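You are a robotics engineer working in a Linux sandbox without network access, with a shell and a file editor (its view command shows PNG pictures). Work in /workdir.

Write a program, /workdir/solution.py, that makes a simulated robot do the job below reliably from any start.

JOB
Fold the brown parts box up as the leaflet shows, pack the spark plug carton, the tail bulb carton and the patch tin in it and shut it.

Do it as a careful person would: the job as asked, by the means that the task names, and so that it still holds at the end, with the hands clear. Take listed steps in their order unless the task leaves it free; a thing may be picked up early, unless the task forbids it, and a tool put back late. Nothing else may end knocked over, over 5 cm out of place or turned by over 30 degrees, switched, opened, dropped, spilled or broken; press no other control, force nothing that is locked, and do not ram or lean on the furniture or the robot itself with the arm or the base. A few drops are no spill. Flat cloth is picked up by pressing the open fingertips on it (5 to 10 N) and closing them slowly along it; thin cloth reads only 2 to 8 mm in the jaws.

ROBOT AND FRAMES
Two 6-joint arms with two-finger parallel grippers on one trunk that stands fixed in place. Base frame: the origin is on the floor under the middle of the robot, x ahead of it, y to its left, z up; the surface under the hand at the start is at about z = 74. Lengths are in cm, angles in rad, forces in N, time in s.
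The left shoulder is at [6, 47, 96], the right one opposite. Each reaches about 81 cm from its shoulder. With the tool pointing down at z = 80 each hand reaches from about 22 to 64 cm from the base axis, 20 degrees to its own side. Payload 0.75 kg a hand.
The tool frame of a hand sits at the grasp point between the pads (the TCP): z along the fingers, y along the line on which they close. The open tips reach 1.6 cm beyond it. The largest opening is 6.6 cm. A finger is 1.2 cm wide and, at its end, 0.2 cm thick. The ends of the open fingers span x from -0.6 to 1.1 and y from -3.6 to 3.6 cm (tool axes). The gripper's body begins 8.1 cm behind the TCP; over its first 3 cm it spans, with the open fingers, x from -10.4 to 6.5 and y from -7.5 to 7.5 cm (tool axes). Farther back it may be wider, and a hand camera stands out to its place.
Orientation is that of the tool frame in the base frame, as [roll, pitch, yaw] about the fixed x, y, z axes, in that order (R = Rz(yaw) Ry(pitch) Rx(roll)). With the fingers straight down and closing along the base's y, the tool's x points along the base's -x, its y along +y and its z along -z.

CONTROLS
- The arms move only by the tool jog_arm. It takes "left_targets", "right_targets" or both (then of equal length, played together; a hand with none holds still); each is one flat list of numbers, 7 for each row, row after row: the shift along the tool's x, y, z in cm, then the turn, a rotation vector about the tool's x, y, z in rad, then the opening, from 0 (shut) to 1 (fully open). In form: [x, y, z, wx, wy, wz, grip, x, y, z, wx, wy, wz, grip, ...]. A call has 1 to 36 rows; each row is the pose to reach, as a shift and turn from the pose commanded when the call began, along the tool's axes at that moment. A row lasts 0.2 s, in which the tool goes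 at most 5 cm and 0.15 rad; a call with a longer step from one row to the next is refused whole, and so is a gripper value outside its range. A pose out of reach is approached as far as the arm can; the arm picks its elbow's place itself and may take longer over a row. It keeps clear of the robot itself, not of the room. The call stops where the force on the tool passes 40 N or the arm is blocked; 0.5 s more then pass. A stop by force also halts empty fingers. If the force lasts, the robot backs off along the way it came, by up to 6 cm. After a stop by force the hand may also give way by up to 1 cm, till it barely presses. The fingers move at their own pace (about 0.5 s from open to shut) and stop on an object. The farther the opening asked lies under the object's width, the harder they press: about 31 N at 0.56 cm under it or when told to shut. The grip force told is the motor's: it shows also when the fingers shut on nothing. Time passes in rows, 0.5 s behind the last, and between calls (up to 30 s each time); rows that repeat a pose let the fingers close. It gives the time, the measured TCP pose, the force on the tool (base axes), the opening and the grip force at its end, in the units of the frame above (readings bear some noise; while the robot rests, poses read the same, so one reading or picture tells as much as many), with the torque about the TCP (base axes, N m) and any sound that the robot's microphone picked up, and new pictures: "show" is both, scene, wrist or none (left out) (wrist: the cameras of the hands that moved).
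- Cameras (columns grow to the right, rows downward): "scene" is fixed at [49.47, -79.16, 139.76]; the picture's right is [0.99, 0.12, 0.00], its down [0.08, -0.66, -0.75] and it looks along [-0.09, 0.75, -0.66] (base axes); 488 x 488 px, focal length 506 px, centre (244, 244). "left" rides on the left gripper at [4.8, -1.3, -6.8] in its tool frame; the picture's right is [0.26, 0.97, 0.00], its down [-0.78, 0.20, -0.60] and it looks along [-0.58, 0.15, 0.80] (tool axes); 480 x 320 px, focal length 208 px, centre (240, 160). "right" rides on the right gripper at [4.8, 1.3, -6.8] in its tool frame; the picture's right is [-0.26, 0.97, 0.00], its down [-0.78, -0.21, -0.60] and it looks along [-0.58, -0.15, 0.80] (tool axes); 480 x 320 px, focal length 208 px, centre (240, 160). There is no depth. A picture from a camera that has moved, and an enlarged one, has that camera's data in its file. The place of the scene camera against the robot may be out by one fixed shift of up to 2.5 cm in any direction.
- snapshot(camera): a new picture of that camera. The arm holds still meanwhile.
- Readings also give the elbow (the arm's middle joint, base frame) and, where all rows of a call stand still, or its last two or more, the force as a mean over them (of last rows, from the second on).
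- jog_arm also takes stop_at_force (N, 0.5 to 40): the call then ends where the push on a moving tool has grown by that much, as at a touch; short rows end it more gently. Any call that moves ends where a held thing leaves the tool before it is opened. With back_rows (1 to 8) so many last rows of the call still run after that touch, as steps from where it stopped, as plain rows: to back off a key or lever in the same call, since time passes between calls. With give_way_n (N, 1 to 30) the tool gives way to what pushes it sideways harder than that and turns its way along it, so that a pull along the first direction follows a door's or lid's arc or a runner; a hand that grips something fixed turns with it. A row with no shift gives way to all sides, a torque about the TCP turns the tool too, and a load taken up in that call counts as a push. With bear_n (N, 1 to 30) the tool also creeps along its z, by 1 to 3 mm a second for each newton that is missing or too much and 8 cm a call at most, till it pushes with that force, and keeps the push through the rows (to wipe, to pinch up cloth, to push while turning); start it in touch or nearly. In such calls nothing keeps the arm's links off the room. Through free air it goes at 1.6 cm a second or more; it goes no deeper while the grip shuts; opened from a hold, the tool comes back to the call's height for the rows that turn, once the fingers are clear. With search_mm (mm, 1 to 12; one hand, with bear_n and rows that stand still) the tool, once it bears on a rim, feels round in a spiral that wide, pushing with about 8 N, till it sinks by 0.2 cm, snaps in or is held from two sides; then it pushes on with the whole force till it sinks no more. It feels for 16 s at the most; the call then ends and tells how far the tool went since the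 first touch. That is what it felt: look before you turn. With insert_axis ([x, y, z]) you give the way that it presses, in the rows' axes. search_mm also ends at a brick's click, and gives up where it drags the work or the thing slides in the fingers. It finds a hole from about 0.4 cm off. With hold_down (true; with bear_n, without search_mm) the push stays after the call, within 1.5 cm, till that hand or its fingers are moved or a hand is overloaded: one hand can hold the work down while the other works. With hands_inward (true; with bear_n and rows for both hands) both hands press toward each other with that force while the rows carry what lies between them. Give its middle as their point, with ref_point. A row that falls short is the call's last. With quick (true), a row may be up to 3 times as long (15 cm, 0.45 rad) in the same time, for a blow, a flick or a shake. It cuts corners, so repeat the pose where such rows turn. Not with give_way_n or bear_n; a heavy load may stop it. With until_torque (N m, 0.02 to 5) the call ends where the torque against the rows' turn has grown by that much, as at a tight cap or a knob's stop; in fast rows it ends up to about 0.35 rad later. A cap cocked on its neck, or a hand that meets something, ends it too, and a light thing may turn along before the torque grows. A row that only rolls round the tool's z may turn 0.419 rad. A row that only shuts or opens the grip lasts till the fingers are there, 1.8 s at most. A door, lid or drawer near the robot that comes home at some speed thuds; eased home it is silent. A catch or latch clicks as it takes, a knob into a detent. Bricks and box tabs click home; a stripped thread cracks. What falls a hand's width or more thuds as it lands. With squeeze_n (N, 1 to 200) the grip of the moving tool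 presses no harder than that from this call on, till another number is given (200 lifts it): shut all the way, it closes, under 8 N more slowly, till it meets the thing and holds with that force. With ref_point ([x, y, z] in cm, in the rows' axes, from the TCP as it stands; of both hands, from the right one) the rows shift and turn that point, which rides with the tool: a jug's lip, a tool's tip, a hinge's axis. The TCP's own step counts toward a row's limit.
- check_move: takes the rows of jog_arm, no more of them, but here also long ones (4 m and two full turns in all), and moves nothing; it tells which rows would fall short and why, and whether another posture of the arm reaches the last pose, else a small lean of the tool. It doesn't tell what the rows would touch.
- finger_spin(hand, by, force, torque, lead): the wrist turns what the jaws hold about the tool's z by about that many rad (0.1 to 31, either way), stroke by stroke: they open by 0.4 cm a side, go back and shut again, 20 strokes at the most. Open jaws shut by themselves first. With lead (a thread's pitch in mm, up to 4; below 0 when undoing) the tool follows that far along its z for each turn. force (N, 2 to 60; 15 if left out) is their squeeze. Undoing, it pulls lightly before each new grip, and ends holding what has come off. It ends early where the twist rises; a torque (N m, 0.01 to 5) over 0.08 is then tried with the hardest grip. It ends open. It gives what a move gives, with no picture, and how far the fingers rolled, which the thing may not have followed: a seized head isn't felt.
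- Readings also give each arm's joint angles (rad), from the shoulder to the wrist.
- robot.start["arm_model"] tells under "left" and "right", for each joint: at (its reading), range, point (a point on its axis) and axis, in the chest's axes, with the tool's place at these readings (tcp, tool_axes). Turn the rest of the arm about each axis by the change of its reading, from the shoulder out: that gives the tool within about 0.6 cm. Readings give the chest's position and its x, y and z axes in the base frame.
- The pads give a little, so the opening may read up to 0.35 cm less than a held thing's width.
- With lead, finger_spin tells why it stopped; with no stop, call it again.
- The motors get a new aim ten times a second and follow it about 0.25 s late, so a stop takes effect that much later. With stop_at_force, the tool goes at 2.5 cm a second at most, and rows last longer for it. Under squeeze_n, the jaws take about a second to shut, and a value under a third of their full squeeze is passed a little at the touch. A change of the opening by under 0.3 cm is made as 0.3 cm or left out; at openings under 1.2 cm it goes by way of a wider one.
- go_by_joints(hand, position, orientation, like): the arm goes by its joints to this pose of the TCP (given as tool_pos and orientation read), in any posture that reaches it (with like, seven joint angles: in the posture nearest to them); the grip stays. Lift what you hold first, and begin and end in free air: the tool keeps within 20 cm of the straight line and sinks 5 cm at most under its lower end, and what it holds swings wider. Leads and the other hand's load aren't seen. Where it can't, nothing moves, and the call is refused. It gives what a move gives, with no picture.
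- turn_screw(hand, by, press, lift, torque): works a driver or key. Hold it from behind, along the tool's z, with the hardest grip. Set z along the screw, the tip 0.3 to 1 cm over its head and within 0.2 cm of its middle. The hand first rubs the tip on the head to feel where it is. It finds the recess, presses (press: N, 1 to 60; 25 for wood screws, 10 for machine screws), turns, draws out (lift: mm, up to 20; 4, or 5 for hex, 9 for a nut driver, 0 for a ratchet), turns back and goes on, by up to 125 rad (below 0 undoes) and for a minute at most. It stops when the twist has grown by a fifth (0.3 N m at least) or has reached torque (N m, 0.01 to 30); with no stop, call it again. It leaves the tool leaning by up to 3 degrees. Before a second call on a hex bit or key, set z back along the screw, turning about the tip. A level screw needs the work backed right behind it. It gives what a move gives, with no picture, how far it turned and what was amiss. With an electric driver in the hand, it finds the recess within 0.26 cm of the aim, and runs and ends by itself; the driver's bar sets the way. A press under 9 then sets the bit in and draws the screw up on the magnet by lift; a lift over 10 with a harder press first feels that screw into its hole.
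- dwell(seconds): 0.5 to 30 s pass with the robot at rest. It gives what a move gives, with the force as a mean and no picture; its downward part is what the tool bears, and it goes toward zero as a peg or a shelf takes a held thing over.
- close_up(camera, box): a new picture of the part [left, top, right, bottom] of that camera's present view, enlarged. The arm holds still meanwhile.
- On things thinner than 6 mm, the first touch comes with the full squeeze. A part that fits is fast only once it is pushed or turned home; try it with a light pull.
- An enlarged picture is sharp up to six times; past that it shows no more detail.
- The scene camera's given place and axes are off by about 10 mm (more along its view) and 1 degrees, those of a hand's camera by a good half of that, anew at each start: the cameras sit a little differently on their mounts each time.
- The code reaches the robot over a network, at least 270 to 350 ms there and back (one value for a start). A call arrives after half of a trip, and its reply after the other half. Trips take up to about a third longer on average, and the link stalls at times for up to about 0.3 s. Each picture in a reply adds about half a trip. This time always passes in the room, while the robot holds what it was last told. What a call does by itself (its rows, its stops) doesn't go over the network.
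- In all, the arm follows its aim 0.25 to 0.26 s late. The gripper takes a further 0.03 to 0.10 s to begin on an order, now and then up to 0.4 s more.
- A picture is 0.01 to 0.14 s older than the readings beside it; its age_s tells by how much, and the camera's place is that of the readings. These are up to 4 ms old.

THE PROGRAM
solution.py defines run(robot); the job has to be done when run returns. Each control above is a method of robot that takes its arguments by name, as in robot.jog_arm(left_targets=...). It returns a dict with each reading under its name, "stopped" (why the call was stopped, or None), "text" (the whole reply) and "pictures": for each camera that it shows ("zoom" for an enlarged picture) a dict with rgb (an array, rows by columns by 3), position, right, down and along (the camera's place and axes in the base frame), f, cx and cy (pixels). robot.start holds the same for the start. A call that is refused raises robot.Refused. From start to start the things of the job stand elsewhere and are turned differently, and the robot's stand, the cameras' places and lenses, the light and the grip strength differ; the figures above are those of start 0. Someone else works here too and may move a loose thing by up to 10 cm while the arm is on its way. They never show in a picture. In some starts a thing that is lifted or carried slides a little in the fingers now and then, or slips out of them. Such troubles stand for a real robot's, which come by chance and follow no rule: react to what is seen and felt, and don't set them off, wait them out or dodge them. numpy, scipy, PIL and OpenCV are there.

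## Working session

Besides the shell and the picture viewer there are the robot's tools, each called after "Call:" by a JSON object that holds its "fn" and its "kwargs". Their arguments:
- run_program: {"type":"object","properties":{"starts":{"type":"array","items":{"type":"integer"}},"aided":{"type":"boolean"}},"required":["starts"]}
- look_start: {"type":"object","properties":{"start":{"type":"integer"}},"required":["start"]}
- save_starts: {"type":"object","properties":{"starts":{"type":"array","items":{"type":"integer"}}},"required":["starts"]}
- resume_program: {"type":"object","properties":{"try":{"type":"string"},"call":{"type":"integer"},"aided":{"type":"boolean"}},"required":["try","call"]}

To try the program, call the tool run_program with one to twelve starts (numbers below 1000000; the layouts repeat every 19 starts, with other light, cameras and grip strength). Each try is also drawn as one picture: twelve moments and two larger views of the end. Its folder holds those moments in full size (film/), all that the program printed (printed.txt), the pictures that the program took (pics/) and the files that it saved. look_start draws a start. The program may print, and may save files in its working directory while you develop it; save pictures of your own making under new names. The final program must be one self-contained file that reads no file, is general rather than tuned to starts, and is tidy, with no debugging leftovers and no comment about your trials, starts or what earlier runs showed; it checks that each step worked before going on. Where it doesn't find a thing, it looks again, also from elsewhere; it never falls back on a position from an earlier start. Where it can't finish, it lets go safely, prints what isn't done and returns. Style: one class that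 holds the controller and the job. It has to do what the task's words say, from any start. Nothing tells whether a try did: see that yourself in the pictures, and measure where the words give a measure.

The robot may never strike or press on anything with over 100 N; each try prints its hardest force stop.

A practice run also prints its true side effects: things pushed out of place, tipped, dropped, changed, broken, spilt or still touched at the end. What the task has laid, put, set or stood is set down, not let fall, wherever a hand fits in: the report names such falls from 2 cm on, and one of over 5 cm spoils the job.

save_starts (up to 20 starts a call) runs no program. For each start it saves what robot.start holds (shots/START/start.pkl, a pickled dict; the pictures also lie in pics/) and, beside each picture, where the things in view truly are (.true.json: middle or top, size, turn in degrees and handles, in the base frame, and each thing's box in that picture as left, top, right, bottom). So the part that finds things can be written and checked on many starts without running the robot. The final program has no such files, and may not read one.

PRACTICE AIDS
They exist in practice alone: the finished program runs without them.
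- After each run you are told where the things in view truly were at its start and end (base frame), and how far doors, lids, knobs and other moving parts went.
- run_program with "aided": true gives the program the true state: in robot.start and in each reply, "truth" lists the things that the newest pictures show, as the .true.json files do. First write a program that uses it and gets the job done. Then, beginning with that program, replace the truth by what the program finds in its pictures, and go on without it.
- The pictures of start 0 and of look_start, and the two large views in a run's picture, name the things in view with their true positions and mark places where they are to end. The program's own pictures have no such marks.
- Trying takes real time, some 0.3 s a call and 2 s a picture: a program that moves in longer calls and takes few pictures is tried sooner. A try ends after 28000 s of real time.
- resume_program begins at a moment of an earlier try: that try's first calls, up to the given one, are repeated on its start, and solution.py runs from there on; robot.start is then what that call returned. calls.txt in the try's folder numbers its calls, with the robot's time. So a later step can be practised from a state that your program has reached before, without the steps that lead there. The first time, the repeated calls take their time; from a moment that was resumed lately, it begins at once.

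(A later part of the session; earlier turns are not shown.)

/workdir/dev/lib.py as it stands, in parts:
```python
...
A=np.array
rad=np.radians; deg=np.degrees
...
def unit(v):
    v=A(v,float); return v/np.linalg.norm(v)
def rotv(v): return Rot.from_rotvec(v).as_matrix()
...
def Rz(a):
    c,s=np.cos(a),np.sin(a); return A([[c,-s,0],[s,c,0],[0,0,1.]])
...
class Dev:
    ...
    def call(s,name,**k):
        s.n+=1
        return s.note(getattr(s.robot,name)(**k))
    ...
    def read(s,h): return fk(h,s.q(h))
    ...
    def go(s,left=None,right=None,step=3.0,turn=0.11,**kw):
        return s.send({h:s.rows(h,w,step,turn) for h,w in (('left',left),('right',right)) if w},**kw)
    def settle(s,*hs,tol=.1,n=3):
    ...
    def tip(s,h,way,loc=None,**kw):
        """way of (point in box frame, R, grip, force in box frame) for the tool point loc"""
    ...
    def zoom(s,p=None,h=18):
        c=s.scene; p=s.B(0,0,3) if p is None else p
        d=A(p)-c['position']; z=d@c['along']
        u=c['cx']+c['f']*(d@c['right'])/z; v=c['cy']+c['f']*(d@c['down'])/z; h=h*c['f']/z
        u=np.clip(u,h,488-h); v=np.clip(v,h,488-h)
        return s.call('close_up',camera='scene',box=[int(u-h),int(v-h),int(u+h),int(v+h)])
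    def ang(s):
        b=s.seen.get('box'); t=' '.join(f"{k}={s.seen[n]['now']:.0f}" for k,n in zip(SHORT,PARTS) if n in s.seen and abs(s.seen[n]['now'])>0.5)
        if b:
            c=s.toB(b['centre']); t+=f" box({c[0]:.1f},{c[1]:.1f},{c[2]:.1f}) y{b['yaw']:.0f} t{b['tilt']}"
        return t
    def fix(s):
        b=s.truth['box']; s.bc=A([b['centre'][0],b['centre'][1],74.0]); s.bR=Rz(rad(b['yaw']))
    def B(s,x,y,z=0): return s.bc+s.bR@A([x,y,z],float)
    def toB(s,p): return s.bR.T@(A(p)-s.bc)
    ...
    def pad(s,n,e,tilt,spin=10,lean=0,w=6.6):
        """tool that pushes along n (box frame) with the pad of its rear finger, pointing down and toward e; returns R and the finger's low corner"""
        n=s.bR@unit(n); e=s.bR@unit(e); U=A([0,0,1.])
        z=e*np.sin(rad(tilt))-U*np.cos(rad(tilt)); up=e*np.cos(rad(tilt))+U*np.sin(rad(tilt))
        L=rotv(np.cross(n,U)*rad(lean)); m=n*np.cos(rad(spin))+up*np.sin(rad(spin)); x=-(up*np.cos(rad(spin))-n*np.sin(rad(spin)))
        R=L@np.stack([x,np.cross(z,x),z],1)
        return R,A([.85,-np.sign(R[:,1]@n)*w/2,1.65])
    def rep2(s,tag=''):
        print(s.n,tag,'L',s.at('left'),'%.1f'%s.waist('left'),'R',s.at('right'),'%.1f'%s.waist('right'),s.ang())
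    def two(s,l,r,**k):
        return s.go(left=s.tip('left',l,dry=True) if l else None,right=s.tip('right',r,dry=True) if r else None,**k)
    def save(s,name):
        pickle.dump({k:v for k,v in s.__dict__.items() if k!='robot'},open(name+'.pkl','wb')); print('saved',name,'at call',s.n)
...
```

```bash
cd /workdir; cat dev/e8.py; cat dev/flat.py; cat tools/mont.py; ls runs | tail -5; ls runs/030_start11 runs/030_start11/*
```

```text
def run(robot):
    d=Dev(robot); N=None; Y=-2
    RL,d.loc['left']=d.pad((1,0,0),(0,1,0),35); RR,d.loc['right']=d.pad((-1,0,0),(0,-1,0),25)
    def both(ws,tag='',**k):
        d.two([((-x,Y,z),N,N,(F,0,-P)) for x,z,F,P in ws],[((x,Y,z),N,N,(-F,0,-P)) for x,z,F,P in ws],step=.5,rest=2,**k); d.rep2(tag)
    d.two([((-15.5,Y,6),RL,1),((-15.5,Y,1.2),)],[((15.5,Y,6),RR,1),((15.5,Y,1.2),)])
    d.settle('left','right'); d.rep2()
    both([(15.4,.2,0,0),(15.4,0,0,3)])
    both([(14.6,0,0,3)])
    both([(14.6,0,6,3)])
    def arc(a,F):
        c,s=np.cos(rad(a)),np.sin(rad(a)); r=4.9
        return (9.65+r*c+.1*s,r*s+.1,F,0)
    for a in range(0,61,10): both([arc(a,6-a/25)],a)
    d.zoom(d.B(0,0,1),h=20)
    both([arc(a,0) for a in (60,45,30,20)]+[(16,1.5,0,0)],'off')
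    d.save('sides')
import cv2
from scipy.optimize import least_squares
HALF=[(0,31.45),(7.57,31.45),(8.68,27.2),(9.23,27.15),(9.25,26.4),(13.47,24.8),(13.47,18.2),(12.7,16.5),(11.8,14.95),(10.6,13.85),(9.27,13.35),(9.27,12.8),(9.62,12.75),(9.62,7.3),(9.96,7.3),(9.96,13.15),(13.52,13.15),(14.52,11.2),(14.52,7.3),(14.72,7.3),(14.72,-7.4),(14.5,-7.4),(14.5,-11.3),(13.5,-13.35),(9.94,-13.35),(9.94,-7.5),(9.72,-7.5),(9.72,-12.9),(9.33,-12.9),(8.98,-18.35),(7,-18.35),(6.8,-18.68),(3.75,-18.68),(3.58,-18.35),(0,-18.35)]
SLOT=[(3.47,-6.8),(7.1,-6.8),(7.1,-7.22),(3.47,-7.22),(3.47,-6.8)][::-1]
def flat_samples(ds=.5):
    P=[];N=[];I=[]
    for k,poly in enumerate((HALF,SLOT)):
        for i,(a,b) in enumerate(zip(poly[:-1],poly[1:])):
            a,b=A(a,float),A(b,float); L=np.linalg.norm(b-a)
            if L<.9: continue
            t=(b-a)/L; n=A([-t[1],t[0]])
            for u in np.linspace(.3,L-.3,max(2,int(L/ds))):
                for m in(1,-1): P.append([*((a+t*u)*[m,1]),.3]); N.append([*(n*[m,1]),0]); I.append(k*100+i)
    return A(P),A(N),A(I)
def cam_of(p): return A(p['position'],float),Rot.from_matrix(np.stack([p['right'],p['down'],p['along']],1)).as_matrix()
def project(p,C,R,X):
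    Y=(X-C)@R; return Y[...,:2]/np.maximum(Y[...,2:],.5)*p['f']+[p['cx']-.5,p['cy']-.5],Y[...,2]
def sample(im,uv): return cv2.remap(im,uv[...,0].astype('f4'),uv[...,1].astype('f4'),cv2.INTER_LINEAR)
def fit_flat(p,C,R,radii=(30,20,12,6,4,3),prior=(2.,.1),shrink=None):
    """C,R: camera in box frame"""
    rgb=p['rgb'].astype('f4'); f=rgb[...,0]-rgb[...,2]; f=np.clip(f,0,np.percentile(f[f>30],30) if (f>30).any() else 50); top=f.max()
    dark=cv2.dilate(cv2.morphologyEx((rgb.max(2)<55).astype('u1'),cv2.MORPH_OPEN,np.ones((7,7))),np.ones((9,9))).astype('f4')
    P,N,I=flat_samples(); H,W=f.shape; x=np.zeros(6); C0,R0=C,R
    pose=lambda x:(C0+x[:3],rotv(x[3:])@R0)
    for r in radii:
        C,R=pose(x); uv,z=project(p,C,R,P); T=np.cross(N,[0,0,1.]); t=project(p,C,R,P+T*.05)[0]-uv; t/=np.linalg.norm(t,axis=1)[:,None]+1e-9
        n=np.c_[-t[:,1],t[:,0]]; n*=np.sign(((project(p,C,R,P+N*.05)[0]-uv)*n).sum(1))[:,None]
        s=np.arange(-r-1,r+1.01,.5); S=uv[:,None]+n[:,None]*s[:,None]; v=sample(f,S); g=v[:,:-4]-v[:,4:]
        k=(g*np.exp(-.5*(s[2:-2]/r)**2)).argmax(1); i=np.arange(len(k)); kk=np.clip(k[:,None]+np.arange(-2,3),0,g.shape[1]-1); w=np.maximum(g[i[:,None],kk],0)**2+1e-6
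        off=(w*s[2:-2][kk]).sum(1)/w.sum(1); e=uv+n*off[:,None]
        ok=(z>3)&(g[i,k]>.3*top)&(e[:,0]>3)&(e[:,0]<W-4)&(e[:,1]>3)&(e[:,1]<H-4)&(sample(dark,e[None])[0]<.1)
        if r>8: ok&=~np.isin(I,[12,14,24,26])&(I<100)
        def res(x):
            d=((project(p,*pose(x),P[ok])[0]-e[ok])*n[ok]).sum(1)
            return np.r_[d/(r/6),x[:3]/prior[0],x[3:]/prior[1]]
        sol=least_squares(res,x,loss='cauchy'); x=sol.x
    C,R=pose(x); d=sol.fun[:-6]*r/6
    cov=np.linalg.inv(sol.jac.T@sol.jac)
    return C,R,dict(d=d,ok=ok,I=I[ok],e=e[ok],cov=cov,P=P[ok],N=N[ok],n=n[ok])
import sys
from PIL import Image, ImageDraw
out=sys.argv[1]; cols=int(sys.argv[2]); sc=float(sys.argv[3]); fs=sys.argv[4:]
ims=[Image.open(f).convert('RGB') for f in fs]
w=int(max(i.size[0] for i in ims)*sc); h=int(max(i.size[1] for i in ims)*sc)
W=Image.new('RGB',(w*cols,h*((len(ims)+cols-1)//cols)))
for j,(im,f) in enumerate(zip(ims,fs)):
    im=im.resize((int(im.size[0]*sc),int(im.size[1]*sc)),Image.LANCZOS)
    ImageDraw.Draw(im).text((3,3),f.split('/')[-1][:-4],fill=(255,255,0))
    W.paste(im,((j%cols)*w,(j//cols)*h))
W.save(out)
026_start11
027_start11
028_start11
029_start11
030_start11
runs/030_start11/calls.txt
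runs/030_start11/film.png
runs/030_start11/printed.txt
runs/030_start11/sides.pkl
runs/030_start11/solution.py

runs/030_start11:
calls.txt
film
film.png
pics
printed.txt
sides.pkl
solution.py

runs/030_start11/film:
00_0s.png
01_6s.png
02_6s.png
03_11s.png
04_11s.png
05_17s.png
06_17s.png
07_22s.png
08_22s.png
09_27s.png
10_27s.png
11_32s.png

runs/030_start11/pics:
000_left.json
000_left.png
000_right.json
000_right.png
000_scene.json
000_scene.png
019_zoom.json
019_zoom.png
```

View /workdir/start0/pics/000_scene.png

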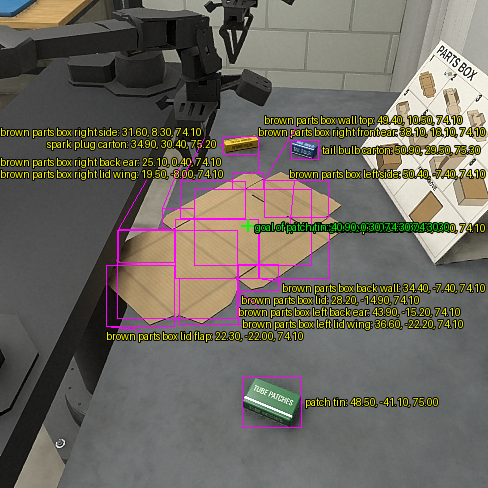

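View /workdir/runs/030_start11/film.png

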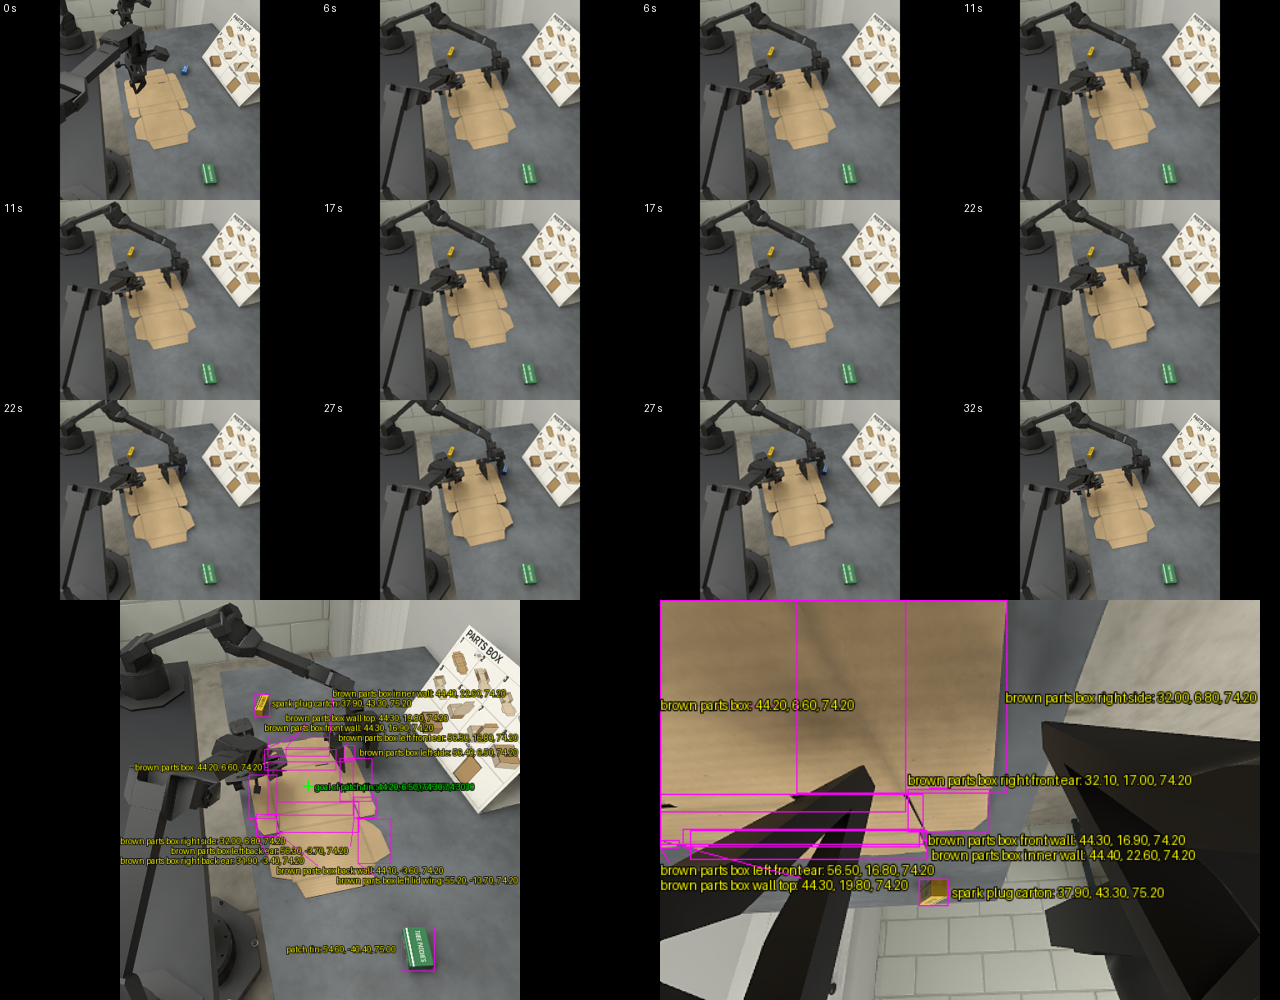

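```bash
cd /workdir; cat runs/030_start11/printed.txt; cat dev/e3.py; cat dev/e7.py; ls pics | head -30
```

```text
4  L [-15.42  -2.11   1.13] -0.2 R [15.45 -1.97  1.14] 0.2  box(0.0,0.0,0.1) y180 t0
5  L [-15.52  -2.3    0.37] -0.5 R [15.42 -1.88 -0.17] 0.1  box(0.0,0.0,0.1) y180 t0
6  L [-15.09  -2.58   0.37] -0.9 R [15.38 -1.96 -0.12] -0.7  box(0.0,0.0,0.1) y180 t0
7  L [-14.9   -2.63   0.31] -4.6 R [14.51 -2.   -0.11] -5.3  box(0.1,-0.1,0.2) y180 t0
8 0 L [-14.69  -2.73   0.5 ] -4.7 R [14.69 -2.73  0.56] -5.8  box(0.3,-0.5,0.6) y178 t1
9 10 L [-14.57  -2.76   1.21] -4.3 R [14.81 -2.61  0.7 ] -5.4  box(0.4,-0.4,0.9) y179 t1
10 20 L [-14.49  -2.78   2.23] -4.1 R [14.86 -2.57  1.28] -5.3 Rs=1 box(0.5,-0.4,1.7) y179 t3
11 30 L [-14.48  -2.95   2.93] -4.1 R [14.9  -2.48  1.8 ] -5.3 Rs=2 box(0.5,-0.5,2.2) y179 t4
12 40 L [-14.26  -3.09   3.74] -4.1 R [15.05 -2.66  2.47] -5.7 Rs=3 Ls=1 box(0.6,-0.7,2.9) y179 t5
13 50 L [-14.08  -3.42   4.66] -4.6 R [15.19 -3.03  3.38] -6.2 Rs=4 Ls=1 bw=-1 box(0.8,-1.1,3.6) y179 t6
14 60 L [-13.89  -3.91   5.19] -5.0 R [15.48 -3.4   4.03] -6.9 Rs=4 Ls=2 bw=-1 box(1.0,-1.5,4.2) y179 t7
16 off L [-16.11  -2.29   1.76] -0.3 R [16.15 -2.13  1.1 ] -0.1 Rs=1 Ls=1 box(0.3,-0.3,0.2) y179 t0
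saved sides at call 16
def run(robot):
    d=Dev(robot); N=None
    RL=tool_R(-80,45)
    RR=frame([np.sin(rad(7)),0.15,-np.cos(rad(7))],[-1,0,0]); loc=(.35,3.3,1.65)
    d.go(left=d.tip('left',[((0,1,1.5),RL,0)],dry=True),right=d.tip('right',[((15.8,1,14),RR,1),((15.4,1,1.5),)],loc,dry=True))
    d.settle('left','right')
    d.tip('left',[((0,1,.5),),((0,1,.4),N,N,(0,0,-15)),((0,1,.4),N,N,(2,0,-15))],step=1)
    d.tip('right',[((15.2,1,.2),),((15.2,1,0),N,N,(0,0,-3)),((14.6,1,0),)],step=1)
    def arc(a,F,dz=0,rep=True):
        c,s=np.cos(rad(a)),np.sin(rad(a)); r=4.85
        return ((9.65+r*c+.15*s,1,r*s+dz),N,N,(-F,0,0))
    def go(w,tag):
        d.tip('right',w,step=.5,rest=2); d.rep('right',f"{tag} {d.waist('right'):.1f}")
    go([((14.6,1,0),N,N,(-7,0,-3))],0); go([arc(0,7,0)],0)
    for a in range(4,33,4):
        go([arc(a,7 if a<30 else 7-(a-30)/8,.4)],a)
    go([arc(32,0,.4),((16,1,3),)],'off')
    d.tip('left',[((0,1,.5),N,N,(0,0,0)),((0,1,1.5),),((-2,-3,1.5),)]); d.fix()
    d.tip('left',[((-2,-3,.5),),((-2,-3,.4),N,N,(0,0,-12))],step=1)
    RR=frame([np.sin(rad(30)),0.35,-np.cos(rad(30))],[-1,0,0])
    d.tip('right',[((16,3,3),RR),((16,3,.5),)]); d.settle('right'); d.rep('right')
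    for a in (20,40,60,75,90,105,120,135,150):
        c,s=np.cos(rad(a)),np.sin(rad(a)); r=4.0
        w=((9.65+r*c+.15*s,3,r*s-.15*c),N,N,(-1.5,0,0))
        go([w],a)
        if a>30:
            d.tip('right',[((9.65+r*np.cos(rad(a-40))+.5,3,max(.5,r*np.sin(rad(a-40))-.3)),N,N,(0,0,0))],step=1); d.rep('right','released')
            d.tip('right',[w],step=1)
    d.zoom(d.B(10,1,1),h=14)
    d.tip('right',[((13,3,4),N,N,(0,0,0))],step=1); d.rep('right','released')
    d.call('dwell',seconds=30); d.rep('right'); d.zoom(d.B(10,1,1),h=14)
def run(robot):
    d=Dev(robot); N=None; d.resync()
    loc=(.35,3.3,1.65); d.loc['right']=A(loc)
    def go(w,tag):
        d.tip('right',w,step=.5,rest=2); d.rep('right',f"{tag} {d.waist('right'):.1f}")
    RR=frame([np.sin(rad(30)),0.35,-np.cos(rad(30))],[-1,0,0])
    d.tip('right',[((16,3,7),),((16,3,3),RR)])
    d.tip('left',[((-2,-3,1.5),tool_R(-80,45))]); d.settle('left')
    d.tip('left',[((-2,-3,.5),),((-2,-3,.4),N,N,(0,0,-12))],step=1)
    d.tip('right',[((16,3,.5),)]); d.settle('right'); d.rep('right')
    d.fix()
    def P(a,F=-1.5):
        c,s=np.cos(rad(a)),np.sin(rad(a)); r=4.0
        return ((9.65+r*c+.15*s,3,r*s-.15*c),N,N,(F,0,0))
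    def bend(a,hold,back):
        d.tip('right',[P(b) for b in range(back,a+1,5)],step=1); x=d.seen['right side']['now']; f=d.waist('right')
        if hold: d.call('dwell',seconds=hold)
        y=d.seen['right side']['now']; f2=d.waist('right')
        d.tip('right',[P(b,0) for b in range(a,back,-10)]+[((15.5,3,.8),N,N,(0,0,0))],step=1); z=d.seen['right side']['now']
        d.call('dwell',seconds=10)
        print(a,hold,'->',x,y,'F %.2f %.2f'%(f,f2),'rest',z,d.seen['right side']['now'],d.ang())
    for a,h in((55,0),(55,0),(55,30),(85,0),(85,0),(85,30),(85,30),(115,0),(115,0),(115,30),(115,30)): bend(a,h,15)
a.png
all0.png
all12.png
b.png
t1.pkl
```

```bash
cd /workdir; cat > dev/e9.py <<'EOF'
def run(robot):
    d=Dev(robot); N=None; Y=-1
    RL,d.loc['left']=d.pad((1,0,0),(0,1,0),35); RR,d.loc['right']=d.pad((-1,0,0),(0,-1,0),25)
    def both(ws,tag='',**k):
        d.two([((-x,Y,z),N,N,(F,0,-P)) for x,z,F,P in ws],[((x,Y,z),N,N,(-F,0,-P)) for x,z,F,P in ws],step=.5,rest=2,**k); d.rep2(tag)
    d.two([((-15.5,Y,6),RL,1),((-15.5,Y,1.2),)],[((15.5,Y,6),RR,1),((15.5,Y,1.2),)])
    d.settle('left','right'); d.rep2()
    both([(15.4,.2,0,0),(15.4,0,0,3)])
    both([(14.6,0,0,3)])
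    both([(14.6,0,6,3),(14.6,0,13,3)])
    def arc(a,F):
        c,s=np.cos(rad(a)),np.sin(rad(a)); r=4.9
        return (9.65+r*c+.1*s,r*s+.1,F,0)
    for a,F in ((0,13),(10,13),(20,12),(30,9),(40,7),(50,5),(60,4)): both([arc(a,F)],a)
    d.zoom(d.B(0,0,1),h=20)
    both([arc(a,0) for a in (60,45,30,20)]+[(16,1.5,0,0)],'off')
    d.save('sides')
EOF
cat dev/lib.py dev/e9.py > solution.py
```

```text
(no output)
```

Call:
{"fn": "run_program", "kwargs": {"starts": [11], "aided": true}}

```text
start 11: the program crashed; ended at 16 s after 8 calls; force stops 0; side effects: kit box right side is still touched; picture: runs/031_start11/film.png
truly, at the start (base frame, cm): brown parts box middle [44.5, 6.3, 74.1], turned 180.0 degrees; spark plug carton middle [37.9, 43.3, 75.2], turned -113.0 degrees; brown parts box inside top [44.5, 6.1, 74.3], turned 180.0 degrees; tail bulb carton middle [64.9, 19.1, 75.3], turned 61.0 degrees; patch tin middle [54.6, -40.4, 75.0], turned -101.0 degrees; brown parts box right lid wing middle [33.2, -13.9, 74.1], turned to 0.0 degrees (shut 90.0, open 0.0); brown parts box right back ear middle [32.2, -3.8, 74.1], turned to 0.0 degrees (shut 90.0, open 0.0); brown parts box lid middle [44.3, -13.6, 74.1], turned to 0.0 degrees (shut 90.0, open 0.0); brown parts box right front ear middle [32.3, 16.6, 74.1], turned to -0.0 degrees (shut 90.0, open 0.0); brown parts box back wall middle [44.4, -3.9, 74.1], turned to -0.0 degrees (shut 90.0, open 0.0); brown parts box inner wall middle [44.6, 22.3, 74.1], turned to -0.0 degrees (shut 90.0, open 0.0); brown parts box lid flap middle [44.3, -22.9, 74.1], turned to 0.0 degrees (shut 90.0, open 0.0); brown parts box wall top middle [44.6, 19.4, 74.1], turned to -0.0 degrees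 (shut 90.0, open 0.0); brown parts box front wall middle [44.5, 16.5, 74.1], turned to -0.0 degrees (shut 90.0, open 0.0); brown parts box right side middle [32.3, 6.4, 74.1], turned to 0.0 degrees (shut 90.0, open 0.0); brown parts box left lid wing middle [55.5, -14.0, 74.1], turned to 0.0 degrees (shut 90.0, open 0.0)
truly, at the end (base frame, cm): brown parts box middle [44.1, 6.6, 74.2], turned 179.0 degrees; spark plug carton middle [37.9, 43.3, 75.2], turned -113.0 degrees; brown parts box inside top [44.1, 6.4, 74.3], turned 179.0 degrees; tail bulb carton middle [64.9, 19.1, 75.3], turned 61.0 degrees; patch tin middle [54.6, -40.4, 75.0], turned -101.0 degrees; brown parts box right side middle [31.9, 6.7, 74.2], turned to -0.0 degrees (shut 90.0, open 0.0); brown parts box left side middle [56.3, 6.5, 74.2], turned to -0.0 degrees (shut 90.0, open 0.0); brown parts box right front ear middle [32.0, 17.0, 74.2], turned to 0.0 degrees (shut 90.0, open 0.0); brown parts box left front ear middle [56.4, 16.7, 74.2], turned to 0.0 degrees (shut 90.0, open 0.0); brown parts box left back ear middle [56.2, -3.7, 74.2], turned to 0.0 degrees (shut 90.0, open 0.0); brown parts box right back ear middle [31.8, -3.4, 74.2], turned to 0.0 degrees (shut 90.0, open 0.0); brown parts box front wall middle [44.2, 16.8, 74.2], turned to 0.0 degrees (shut 90.0, open 0.0); brown parts box back wall middle [44.0, -3.6, 74.2], turned to -0.0 degrees (shut 90.0, open 0.0); brown parts box wall top middle [44.2, 19.7, 74.2], turned to 0.0 degrees (shut 90.0, open 0.0); brown parts box inner wall middle [44.3, 22.6, 74.2], turned to 0.0 degrees (shut 90.0, open 0.0); brown parts box left lid wing middle [55.0, -13.7, 74.2], turned to 0.0 degrees (shut 90.0, open 0.0)
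truly, parts that move: brown parts box right lid wing turns from 90 (shut) to 0 (open) degrees: 0 at the start, 0 to 0 on the way, 0 at the end; brown parts box right back ear turns from 90 (shut) to 0 (open) degrees: 0 at the start, 0 to 0 on the way, 0 at the end; brown parts box lid turns from 90 (shut) to 0 (open) degrees: 0 at the start, 0 to 0 on the way, 0 at the end; brown parts box right front ear turns from 90 (shut) to 0 (open) degrees: -0 at the start, -0 to -0 on the way, 0 at the end; brown parts box back wall turns from 90 (shut) to 0 (open) degrees: -0 at the start, -0 to -0 on the way, -0 at the end; brown parts box inner wall turns from 90 (shut) to 0 (open) degrees: -0 at the start, -0 to -0 on the way, 0 at the end; brown parts box lid flap turns from 90 (shut) to 0 (open) degrees: 0 at the start, 0 to 0 on the way, 0 at the end; brown parts box wall top turns from 90 (shut) to 0 (open) degrees: -0 at the start, -0 to -0 on the way, 0 at the end
4  L [-15.46  -1.26   0.96] -0.3 R [15.81 -1.    0.92] -0.3  box(0.0,0.0,0.1) y180 t0
5  L [-15.49  -1.29   0.28] -0.3 R [15.55 -1.08 -0.17] -0.3  box(0.0,0.0,0.1) y180 t0
6  L [-14.91  -1.65   0.34] -0.8 R [15.54 -1.09 -0.14] -1.0  box(0.1,0.0,0.2) y180 t0
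STOPPED stopped in row 8 (right hand): the arm was blocked (hand on something outside); the commanded pose is now the measured one
7  L [-14.54  -1.86   0.3 ] -0.4 R [14.84 -1.47 -0.09] -0.1  box(0.4,-0.3,0.2) y179 t0
Traceback (most recent call last):
  File "solution.py", line 204, in run
    for a,F in ((0,13),(10,13),(20,12),(30,9),(40,7),(50,5),(60,4)): both([arc(a,F)],a)
                                                                     ~~~~^^^^^^^^^^^^^^
  File "solution.py", line 195, in both
    d.two([((-x,Y,z),N,N,(F,0,-P)) for x,z,F,P in ws],[((x,Y,z),N,N,(-F,0,-P)) for x,z,F,P in ws],step=.5,rest=2,**k); d.rep2(tag)
    ~~~~~^^^^^^^^^^^^^^^^^^^^^^^^^^^^^^^^^^^^^^^^^^^^^^^^^^^^^^^^^^^^^^^^^^^^^^^^^^^^^^^^^^^^^^^^^^^^^^^^^^^^^^^^^^^^
  File "solution.py", line 186, in two
    return s.go(left=s.tip('left',l,dry=True) if l else None,right=s.tip('right',r,dry=True) if r else None,**k)
           ~~~~^^^^^^^^^^^^^^^^^^^^^^^^^^^^^^^^^^^^^^^^^^^^^^^^^^^^^^^^^^^^^^^^^^^^^^^^^^^^^^^^^^^^^^^^^^^^^^^^^
  File "solution.py", line 114, in go
    return s.send({h:s.rows(h,w,step,turn) for h,w in (('left',left),('right',right)) if w},**kw)
           ~~~~~~^^^^^^^^^^^^^^^^^^^^^^^^^^^^^^^^^^^^^^^^^^^^^^^^^^^^^^^^^^^^^^^^^^^^^^^^^^^^^^^^
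  File "solution.py", line 108, in send
    s.call('jog_arm',show=show if k+36>=n else 'none',**a,**kw)
    ~~~~~~^^^^^^^^^^^^^^^^^^^^^^^^^^^^^^^^^^^^^^^^^^^^^^^^^^^^^
  File "solution.py", line 72, in call
    return s.note(getattr(s.robot,name)(**k))
                  ~~~~~~~~~~~~~~~~~~~~~^^^^^
Refused: row 1 steps farther than a row can; nothing moved
```

```bash
cd /workdir; cat >> dev/lib.py <<'EOF'
    def jaw(s,n,e,tilt,roll=0,sgn=None):
        """tool closing along n (box frame), leaning so that it points down and toward e; roll raises the finger on the +n side"""
        n=s.bR@unit(n); e=s.bR@unit(e); U=A([0,0,1.])
        z=e*np.sin(rad(tilt))-U*np.cos(rad(tilt)); x=-(e*np.cos(rad(tilt))+U*np.sin(rad(tilt)))
        R=np.stack([x,np.cross(z,x),z],1)
        return rotv(np.cross(n,U)*rad(roll))@R,np.sign(R[:,1]@n)
EOF
cat > dev/e10.py <<'EOF'
def peel(d,h,hinge,n,e,r,tilt,P=20,S=9,top=40):
    N=None; hinge=A(hinge,float); n=A(n,float); U=A([0,0,1.]); gap=(6.6-r)/2
    R,sg=d.jaw(n,e,tilt,-3.3); Pin=hinge-n*gap+U*.3
    d.loc[h]=A([.85,-sg*3.3,1.65])
    def rep(tag):
        p,R=d.read(h); w=d.r[h+'_width']
        print(d.n,tag,'in',d.toB(p+R@[.85,-sg*w/2,1.65]),'out',d.toB(p+R@[.85,sg*w/2,1.65]),'w',w,d.r[h+'_finger_force'],'F',d.r[h+'_force'],d.ang())
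    d.tip(h,[(Pin+U*6,R,1),(Pin+U*1,)]); d.settle(h); rep('above')
    d.tip(h,[(Pin,),(Pin,N,N,(0,0,-P))],step=.5,rest=2); rep('pressed')
    w=r+gap; d.loc[h]=A([.85,-sg*w/2,1.65])
    d.tip(h,[(Pin,N,0)],rest=6,squeeze_n=S); rep('shut')
    for a in range(10,top+1,10):
        t=A([gap+r*np.cos(rad(a))+.15*np.sin(rad(a)),r*np.sin(rad(a))-.15*np.cos(rad(a))-.15])
        R,_=d.jaw(n,e,tilt,deg(np.arctan2(t[1],t[0]))); d.loc[h]=A([.85,-sg*np.linalg.norm(t)/2,1.65])
        d.tip(h,[(Pin,R)],turn=.06,rest=1); rep(a)
    d.zoom(d.B(*hinge),h=10)
    d.tip(h,[(Pin,N,1,(0,0,0))],rest=3); d.tip(h,[(Pin+U*8,)]); rep('off')
def run(robot):
    d=Dev(robot); N=None
    d.go(right=[((35,-25,100),)])
    peel(d,'left',(9.65,0,0),(1,0,0),(0,1,0),5.07,20)
    peel(d,'left',(-9.65,-1,0),(-1,0,0),(0,1,0),5.07,35)
    d.save('sides')
EOF
cat dev/lib.py dev/e10.py > solution.py
```

```text
(no output)
```

Call:
{"fn": "run_program", "kwargs": {"starts": [11], "aided": true}}

```text
start 11: the program ran to its end; ended at 55 s after 27 calls; force stops 1, the hardest at 45 N; side effects: none; picture: runs/032_start11/film.png
truly, at the start (base frame, cm): brown parts box middle [44.5, 6.3, 74.1], turned 180.0 degrees; spark plug carton middle [37.9, 43.3, 75.2], turned -113.0 degrees; brown parts box inside top [44.5, 6.1, 74.3], turned 180.0 degrees; tail bulb carton middle [64.9, 19.1, 75.3], turned 61.0 degrees; patch tin middle [54.6, -40.4, 75.0], turned -101.0 degrees; brown parts box right lid wing middle [33.2, -13.9, 74.1], turned to 0.0 degrees (shut 90.0, open 0.0); brown parts box right back ear middle [32.2, -3.8, 74.1], turned to 0.0 degrees (shut 90.0, open 0.0); brown parts box lid middle [44.3, -13.6, 74.1], turned to 0.0 degrees (shut 90.0, open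 0.0); brown parts box right front ear middle [32.3, 16.6, 74.1], turned to -0.0 degrees (shut 90.0, open 0.0); brown parts box back wall middle [44.4, -3.9, 74.1], turned to -0.0 degrees (shut 90.0, open 0.0); brown parts box inner wall middle [44.6, 22.3, 74.1], turned to -0.0 degrees (shut 90.0, open 0.0); brown parts box lid flap middle [44.3, -22.9, 74.1], turned to 0.0 degrees (shut 90.0, open 0.0); brown parts box wall top middle [44.6, 19.4, 74.1], turned to -0.0 degrees (shut 90.0, open 0.0); brown parts box front wall middle [44.5, 16.5, 74.1], turned to -0.0 degrees (shut 90.0, open 0.0); brown parts box right side middle [32.3, 6.4, 74.1], turned to 0.0 degrees (shut 90.0, open 0.0); brown parts box left lid wing middle [55.5, -14.0, 74.1], turned to 0.0 degrees (shut 90.0, open 0.0)
truly, at the end (base frame, cm): brown parts box middle [42.8, 6.1, 74.2], turned -176.0 degrees; spark plug carton middle [37.9, 43.3, 75.2], turned -113.0 degrees; brown parts box inside top [42.8, 5.9, 74.3], turned -176.0 degrees; tail bulb carton middle [64.9, 19.1, 75.3], turned 61.0 degrees; patch tin middle [54.6, -40.4, 75.0], turned -101.0 degrees; brown parts box left side middle [54.9, 6.9, 74.4], turned to 4.5 degrees (shut 90.0, open 0.0); brown parts box left front ear middle [54.2, 17.1, 74.4], turned to 0.0 degrees (shut 90.0, open 0.0); brown parts box left back ear middle [55.6, -3.2, 74.4], turned to 0.0 degrees (shut 90.0, open 0.0); brown parts box front wall middle [42.1, 16.3, 74.2], turned to 0.0 degrees (shut 90.0, open 0.0); brown parts box back wall middle [43.5, -4.1, 74.2], turned to -0.0 degrees (shut 90.0, open 0.0); brown parts box wall top middle [41.9, 19.2, 74.2], turned to -0.0 degrees (shut 90.0, open 0.0); brown parts box inner wall middle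 [41.7, 22.0, 74.2], turned to -0.0 degrees (shut 90.0, open 0.0); brown parts box left lid wing middle [55.3, -13.3, 74.2], turned to 0.1 degrees (shut 90.0, open 0.0); brown parts box lid middle [44.1, -13.8, 74.2], turned to 0.0 degrees (shut 90.0, open 0.0); brown parts box right side middle [30.7, 5.3, 74.8], turned to 14.7 degrees (shut 90.0, open 0.0); brown parts box lid flap middle [44.8, -23.0, 74.1], turned to 0.0 degrees (shut 90.0, open 0.0)
truly, parts that move: brown parts box right lid wing turns from 90 (shut) to 0 (open) degrees: 0 at the start, 0 to 0 on the way, 0 at the end; brown parts box right back ear turns from 90 (shut) to 0 (open) degrees: 0 at the start, 0 to 0 on the way, 0 at the end; brown parts box lid turns from 90 (shut) to 0 (open) degrees: 0 at the start, 0 to 0 on the way, 0 at the end; brown parts box right front ear turns from 90 (shut) to 0 (open) degrees: -0 at the start, -0 to -0 on the way, 0 at the end; brown parts box back wall turns from 90 (shut) to 0 (open) degrees: -0 at the start, -0 to -0 on the way, -0 at the end; brown parts box inner wall turns from 90 (shut) to 0 (open) degrees: -0 at the start, -0 to -0 on the way, -0 at the end; brown parts box lid flap turns from 90 (shut) to 0 (open) degrees: 0 at the start, 0 to 0 on the way, 0 at the end; brown parts box wall top turns from 90 (shut) to 0 (open) degrees: -0 at the start, -0 to -0 on the way, -0 at the end
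5 above in [ 8.92 -0.14  1.23] out [15.51 -0.11  0.88] w 6.6 0.2 F [-0.4, 0.3, -1.3]  box(0.0,0.0,0.1) y180 t0
6 pressed in [ 9.09 -0.2   0.27] out [15.69 -0.18 -0.01] w 6.6 0.3 F [6.7, -6.8, 22.0]  box(0.1,-0.1,0.1) y180 t0
7 shut in [ 9.26 -0.42  0.26] out [14.84 -0.49  0.01] w 5.58 6.7 F [1.9, -0.8, 21.7]  box(0.3,-0.2,0.1) y180 t0
8 10 in [ 9.23 -0.3   0.34] out [14.74 -0.36  0.92] w 5.54 9.0 F [1.1, 0.9, 19.9] Rs=10 box(0.3,-0.2,0.1) y180 t0
9 20 in [ 9.27 -0.27  0.41] out [14.56 -0.34  1.78] w 5.47 6.7 F [-2.7, 4.4, 24.2] Rs=19 box(0.3,-0.2,0.1) y180 t0
10 30 in [ 9.29 -0.28  0.35] out [14.26 -0.35  2.48] w 5.41 9.5 F [-5.6, 8.5, 28.1] Rs=29 box(0.3,-0.2,0.1) y180 t0
11 40 in [ 9.24 -0.2   0.42] out [13.79 -0.27  3.22] w 5.34 6.9 F [-7.3, 11.2, 28.9] Rs=38 box(0.3,-0.2,0.1) y180 t0
STOPPED stopped in row 2 (left hand): the force on the tool passed its limit at 45 N (the readings are from after the stop); the commanded pose is now the measured one
14 off in [ 8.36 -0.09  8.85] out [14.   -0.17 12.26] w 6.6 0.1 F [0.4, 0.2, -1.8] Rs=15 box(0.0,0.0,0.2) y180 t0
18 above in [-8.77 -1.04  1.24] out [-15.36  -1.03   0.86] w 6.6 0.0 F [-4.0, 2.0, 0.8] Rs=15 box(0.0,0.0,0.2) y180 t0
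NOTE left hand out of reach, approached as far as the arm can: row 10 (row 10: joint 2 at its end (1 is at the shoulder); short by 0.5 cm and 0.017 rad)
19 pressed in [-9.06 -0.99  0.45] out [-15.54  -0.84   0.28] w 6.49 0.1 F [5.0, -2.0, 19.7] Rs=15 box(0.0,0.0,0.1) y180 t0
20 shut in [-9.19 -1.26  0.5 ] out [-14.53  -1.23   0.29] w 5.34 6.9 F [5.9, -2.5, 10.8] Rs=15 box(0.3,-0.1,0.1) y-180 t0
21 10 in [-9.21 -1.58  0.46] out [-14.21  -1.61   0.99] w 5.03 6.4 F [6.9, -2.6, 9.8] Rs=15 Ls=8 box(0.7,-0.2,0.1) y-179 t0
22 20 in [-9.16 -1.74  0.48] out [-13.94  -1.77   1.66] w 4.93 8.2 F [6.7, -3.4, 8.6] Rs=15 Ls=15 box(0.8,-0.2,0.1) y-178 t0
23 30 in [-9.27 -1.55  0.41] out [-11.88  -1.51   1.49] w 2.82 0.1 F [0.1, 0.6, 7.1] Rs=15 Ls=5 box(0.8,-0.2,0.1) y-179 t0
24 40 in [-10.04  -1.4    0.54] out [-10.04  -1.4    0.54] w 0.0 0.0 F [2.5, -2.7, 2.6] Rs=15 Ls=4 box(0.1,-0.1,0.1) y-179 t0
27 off in [-8.27 -0.9   9.08] out [-13.78  -1.01  12.64] w 6.56 0.2 F [0.9, -0.7, -1.2] Rs=15 Ls=4 box(1.7,0.2,0.2) y-176 t0
saved sides at call 27
```

```bash
cd /workdir; cat > dev/prim.py <<'EOF'
U=A([0,0,1.]); N=None
class Pinch:
    """one hand pivoting about its inner fingertip, in the plane square to a crease"""
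    def __init__(s,d,h,hinge,n,e,tilt):
        s.d,s.h,s.hinge,s.n,s.e,s.tilt=d,h,A(hinge,float),A(n,float),e,tilt; s.sg=d.jaw(n,e,tilt)[1]
    def way(s,u,z,roll,w,P=0,grip=None):
        d=s.d; R,_=d.jaw(s.n,s.e,s.tilt,roll); d.loc[s.h]=A([.85 if s.tilt>3 else .35,-s.sg*w/2,1.65])
        return (d.B(*(s.hinge+s.n*u+U*z))-R@d.loc[s.h],R,min(1,w/6.6) if grip is None else grip,A([0,0,-P]))
    def go(s,*ws,tag=None,**k):
        s.d.go(**{s.h:[s.way(*w) for w in ws]},**k)
        if tag is not None: s.rep(tag)
    def rep(s,tag):
        d,h=s.d,s.h; p,R=d.read(h); w=d.r[h+'_width']; f=lambda k:d.toB(p+R@[.85,k*s.sg*w/2,1.65])-s.hinge
        g=lambda v:'(%.2f %.2f %.2f)'%(v@s.n,v@unit(s.e),v[2])
        print(d.n,tag,'in',g(f(-1)),'out',g(f(1)),'w',w,'F',A(d.r[h+'_force']).round().astype(int),d.ang())
def crease(d,h,hinge,n,e,r,tilt,P=15,S=7,final=46,hold=30):
    k=Pinch(d,h,hinge,n,e,tilt); g=min(.8,(6.6-r)/2); u=-g
    k.go((u,7,-3.3,6.6),(u,1.3,-3.3,6.6)); d.settle(h)
    k.go((u,.3,-3.3,6.6),(u,.3,-3.3,6.6,P),step=.5,rest=2,tag='pressed')
    k.go((u,.3,-3.3,r+g,P,0),rest=6,squeeze_n=S,tag='shut')
    w=d.r[h+'_width']
    k.go((u,.3,35,w-.2,P,0),turn=.06,tag='peel')
    for stage in (2,3):
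        k.go((u,.3,35,d.r[h+'_width'],4,0)); k.go((u,.3,35,6.6,4),(u,.3,35,6.6,4),(u,.3,0,6.6,4),(u,.3,0,6.6,P),tag='again')
        if stage==2:
            k.go((u,.3,0,r+g-.3,P,0),rest=6,squeeze_n=S,tag='shut'); w=d.r[h+'_width']
            k.go((u,.3,40,w-.2,P,0),turn=.06,tag='peel2')
    k.go((u,.3,0,5,P),(u,.3,0,4.6,P),(u,.3,5,4.2,P),(u,.3,10,3.8,P),squeeze_n=18,turn=.06,rest=2,tag='close')
    k.go((u,.3,12,3.3,P),(u,.3,14,2.8,P),(u,.3,16,2.2,P),(u,.3,18,1.5,P),rest=2,tag='close')
    k.go((u,.5,20,1.5,0),(-.4,.8,20,.3,0,0),rest=4,tag='captured')
    arc=lambda a:(-.8*np.sin(rad(a))-.15,.15+.8*np.cos(rad(a)),a,.3,0,0)
    k.go(arc(30),arc(final),turn=.06,rest=2,tag='over')
    if hold: d.call('dwell',seconds=hold); k.rep('held')
    d.zoom(d.B(*hinge),h=12)
    k.go(arc(20),arc(-10),turn=.08,tag='back')
    return k
def slide(d,h,x,y,yaw):
    """carry the held blank over the table to this pose"""
    d.fix(); p,R=d.aim[h]; bR=Rz(rad(yaw)); T=bR@d.bR.T
    d.go(**{h:[(A([x,y,74.])+T@(p-d.bc),T@R)]},step=1,turn=.05); d.settle(h); d.fix(); print('slid',d.bc,d.ang())
def letgo(d,h,w=2.5,up=7):
    d.go(**{h:[(N,N,w/6.6)]},rest=2); p,R=d.aim[h]; d.go(**{h:[(p-R[:,2]*up,)]}); d.rep(h,'off')
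EOF
cat > dev/e11.py <<'EOF'
def run(robot):
    d=Dev(robot)
    d.go(right=[((35,-25,100),)])
    crease(d,'left',(9.65,0,0),(1,0,0),(0,1,0),5.07,15)
    slide(d,'left',42,10,180); letgo(d,'left'); d.fix()
    d.go(left=[(d.B(-10,-5,14),)])
    crease(d,'left',(-9.65,-2,0),(-1,0,0),(0,1,0),5.07,25); letgo(d,'left')
    d.save('sides')
EOF
cat dev/lib.py dev/prim.py dev/e11.py > solution.py
```

```text
(no output)
```

Call:
{"fn": "run_program", "kwargs": {"starts": [11], "aided": true}}

```text
start 11: the program ran to its end; ended at 182 s after 50 calls; force stops 0; side effects: none; picture: runs/033_start11/film.png
truly, at the start (base frame, cm): brown parts box middle [44.5, 6.3, 74.1], turned 180.0 degrees; spark plug carton middle [37.9, 43.3, 75.2], turned -113.0 degrees; brown parts box inside top [44.5, 6.1, 74.3], turned 180.0 degrees; tail bulb carton middle [64.9, 19.1, 75.3], turned 61.0 degrees; patch tin middle [54.6, -40.4, 75.0], turned -101.0 degrees; brown parts box right lid wing middle [33.2, -13.9, 74.1], turned to 0.0 degrees (shut 90.0, open 0.0); brown parts box right back ear middle [32.2, -3.8, 74.1], turned to 0.0 degrees (shut 90.0, open 0.0); brown parts box lid middle [44.3, -13.6, 74.1], turned to 0.0 degrees (shut 90.0, open 0.0); brown parts box right front ear middle [32.3, 16.6, 74.1], turned to -0.0 degrees (shut 90.0, open 0.0); brown parts box back wall middle [44.4, -3.9, 74.1], turned to -0.0 degrees (shut 90.0, open 0.0); brown parts box inner wall middle [44.6, 22.3, 74.1], turned to -0.0 degrees (shut 90.0, open 0.0); brown parts box lid flap middle [44.3, -22.9, 74.1], turned to 0.0 degrees (shut 90.0, open 0.0); brown parts box wall top middle [44.6, 19.4, 74.1], turned to -0.0 degrees (shut 90.0, open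 0.0); brown parts box front wall middle [44.5, 16.5, 74.1], turned to -0.0 degrees (shut 90.0, open 0.0); brown parts box right side middle [32.3, 6.4, 74.1], turned to 0.0 degrees (shut 90.0, open 0.0); brown parts box left lid wing middle [55.5, -14.0, 74.1], turned to 0.0 degrees (shut 90.0, open 0.0)
truly, at the end (base frame, cm): brown parts box middle [40.6, 7.3, 74.2], turned -178.0 degrees; spark plug carton middle [37.9, 43.3, 75.2], turned -113.0 degrees; brown parts box inside top [40.6, 7.1, 74.3], turned -178.0 degrees; tail bulb carton middle [64.9, 19.1, 75.3], turned 61.0 degrees; patch tin middle [54.6, -40.4, 75.0], turned -101.0 degrees; brown parts box left front ear middle [52.4, 18.0, 74.2], turned to 0.0 degrees (shut 90.0, open 0.0); brown parts box left side middle [52.8, 7.8, 74.2], turned to 0.0 degrees (shut 90.0, open 0.0); brown parts box front wall middle [40.2, 17.5, 74.2], turned to 0.0 degrees (shut 90.0, open 0.0); brown parts box wall top middle [40.1, 20.4, 74.2], turned to -0.0 degrees (shut 90.0, open 0.0); brown parts box left back ear middle [53.2, -2.4, 74.2], turned to 0.1 degrees (shut 90.0, open 0.0); brown parts box inner wall middle [40.0, 23.3, 74.2], turned to 0.0 degrees (shut 90.0, open 0.0); brown parts box back wall middle [41.0, -2.9, 74.2], turned to -0.0 degrees (shut 90.0, open 0.0); brown parts box right front ear middle [30.1, 17.2, 76.7], turned to -0.8 degrees (shut 90.0, open 0.0); brown parts box right side middle [30.5, 6.9, 76.7], turned to 79.6 degrees (shut 90.0, open 0.0); brown parts box lid flap middle [41.7, -21.8, 74.2], turned to 0.0 degrees (shut 90.0, open 0.0); brown parts box left lid wing middle [52.5, -12.5, 74.2], turned to 0.0 degrees (shut 90.0, open 0.0)
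truly, parts that move: brown parts box right lid wing turns from 90 (shut) to 0 (open) degrees: 0 at the start, 0 to 0 on the way, 0 at the end; brown parts box right back ear turns from 90 (shut) to 0 (open) degrees: 0 at the start, -0.8 to 0 on the way, -0.8 at the end; brown parts box lid turns from 90 (shut) to 0 (open) degrees: 0 at the start, 0 to 0 on the way, -0 at the end; brown parts box right front ear turns from 90 (shut) to 0 (open) degrees: -0 at the start, -0.8 to -0 on the way, -0.8 at the end; brown parts box back wall turns from 90 (shut) to 0 (open) degrees: -0 at the start, -0 to -0 on the way, -0 at the end; brown parts box inner wall turns from 90 (shut) to 0 (open) degrees: -0 at the start, -0 to -0 on the way, 0 at the end; brown parts box lid flap turns from 90 (shut) to 0 (open) degrees: 0 at the start, 0 to 0 on the way, 0 at the end; brown parts box wall top turns from 90 (shut) to 0 (open) degrees: -0 at the start, -0 to -0 on the way, -0 at the end
1) y-179 t0
slid [41.8  9.4 74. ] Rs=80 Rfe=-1 Rbe=-1 box(0.0,0.0,0.2) y178 t0
27 off l [11.1  -3.59  6.14] err [ 0.18 -0.8  -1.46] F [-1  2 -2] Rs=80 Rfe=-1 Rbe=-1 box(0.0,0.0,0.2) y178 t0
33 pressed in (-0.58 -0.11 0.56) out (5.77 0.03 0.26) w 6.36 F [-14  10  30] Rs=80 Rfe=-1 box(0.0,0.0,0.2) y178 t0
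34 shut in (-0.07 -0.16 0.51) out (5.54 -0.07 0.32) w 5.61 F [ 5 -1 14] Rs=80 Rfe=-1 box(-0.2,0.1,0.1) y178 t0
35 peel in (0.10 -0.59 0.43) out (1.09 -0.56 1.09) w 1.19 F [-1  3  8] Rs=80 Rfe=-1 Rbe=-1 box(-0.1,0.1,0.1) y179 t0
UNREACH left [51.03 11.01 76.77] [-0.66  0.74  1.69 -1.98  0.04  3.05]
NOTE left hand out of reach, approached as far as the arm can: row 6 (row 6: joint 6 at its end (1 is at the shoulder); short by 0.3 cm and 0.017 rad)
37 again in (-1.86 -0.17 0.55) out (4.72 0.31 0.23) w 6.6 F [-2  1 23] Rs=80 Rfe=-1 box(1.7,1.0,0.2) y-178 t0
38 shut in (-0.90 0.07 0.45) out (4.00 0.17 0.29) w 4.9 F [-5  4 20] Rs=80 Rfe=-1 box(1.3,1.2,0.2) y-178 t0
NOTE left hand out of reach, approached as far as the arm can: row 12 (row 12: the arm can't take that pose from this posture; short by 0.4 cm and 0.035 rad)
39 peel2 in (-0.30 0.14 0.38) out (-0.30 0.14 0.38) w 0.0 F [0 0 6] Rs=80 Rfe=-1 Rbe=-1 box(0.5,1.2,0.1) y-179 t0
41 again in (-1.20 -0.71 0.70) out (5.29 -0.28 0.17) w 6.53 F [ 0  0 29] Rs=80 Rfe=-1 box(1.3,1.6,0.2) y-177 t0
42 close in (-0.32 -0.53 0.40) out (3.42 -0.54 0.79) w 3.77 F [ 5 -1 14] Rs=80 Rfe=-1 box(1.3,1.6,0.2) y-177 t0
43 close in (-0.28 -0.49 0.44) out (1.07 -0.49 0.77) w 1.39 F [ 6 -3 15] Rs=80 Rfe=-1 Rbe=-1 box(1.2,1.6,0.2) y-177 t0
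44 captured in (0.27 -0.12 0.57) out (0.27 -0.12 0.57) w 0.0 F [ 3 -2 -1] Rs=80 Rfe=-1 Rbe=-1 box(0.8,1.8,0.2) y-178 t0
NOTE left hand out of reach, approached as far as the arm can: row 5 (row 5: the arm can't take that pose from this posture; short by 0.3 cm and 0.017 rad)
45 over in (-0.05 -0.03 0.51) out (-0.05 -0.03 0.51) w 0.0 F [ 2 -2  0] Rs=80 Rfe=-1 Rbe=-1 box(1.0,2.0,0.2) y-178 t0
46 held in (-0.57 0.30 0.52) out (-0.57 0.30 0.52) w 0.0 F [ 1 -1  0] Rs=80 Rfe=-1 Rbe=-1 box(1.1,2.1,0.2) y-178 t0
NOTE left hand out of reach, approached as far as the arm can: row 13 (row 13: joint 2 at its end (1 is at the shoulder); short by 0.6 cm and 0.105 rad)
48 back in (-0.84 -0.70 1.37) out (-0.84 -0.70 1.37) w 0.0 F [-4  2  0] Rs=80 Rfe=-1 Rbe=-1 box(1.1,2.1,0.2) y-178 t0
50 off l [-12.38  -4.99   8.78] err [-1.83  0.01  1.54] F [ 4 -2  0] Rs=80 Rfe=-1 box(1.1,2.1,0.2) y-178 t0
saved sides at call 50
```

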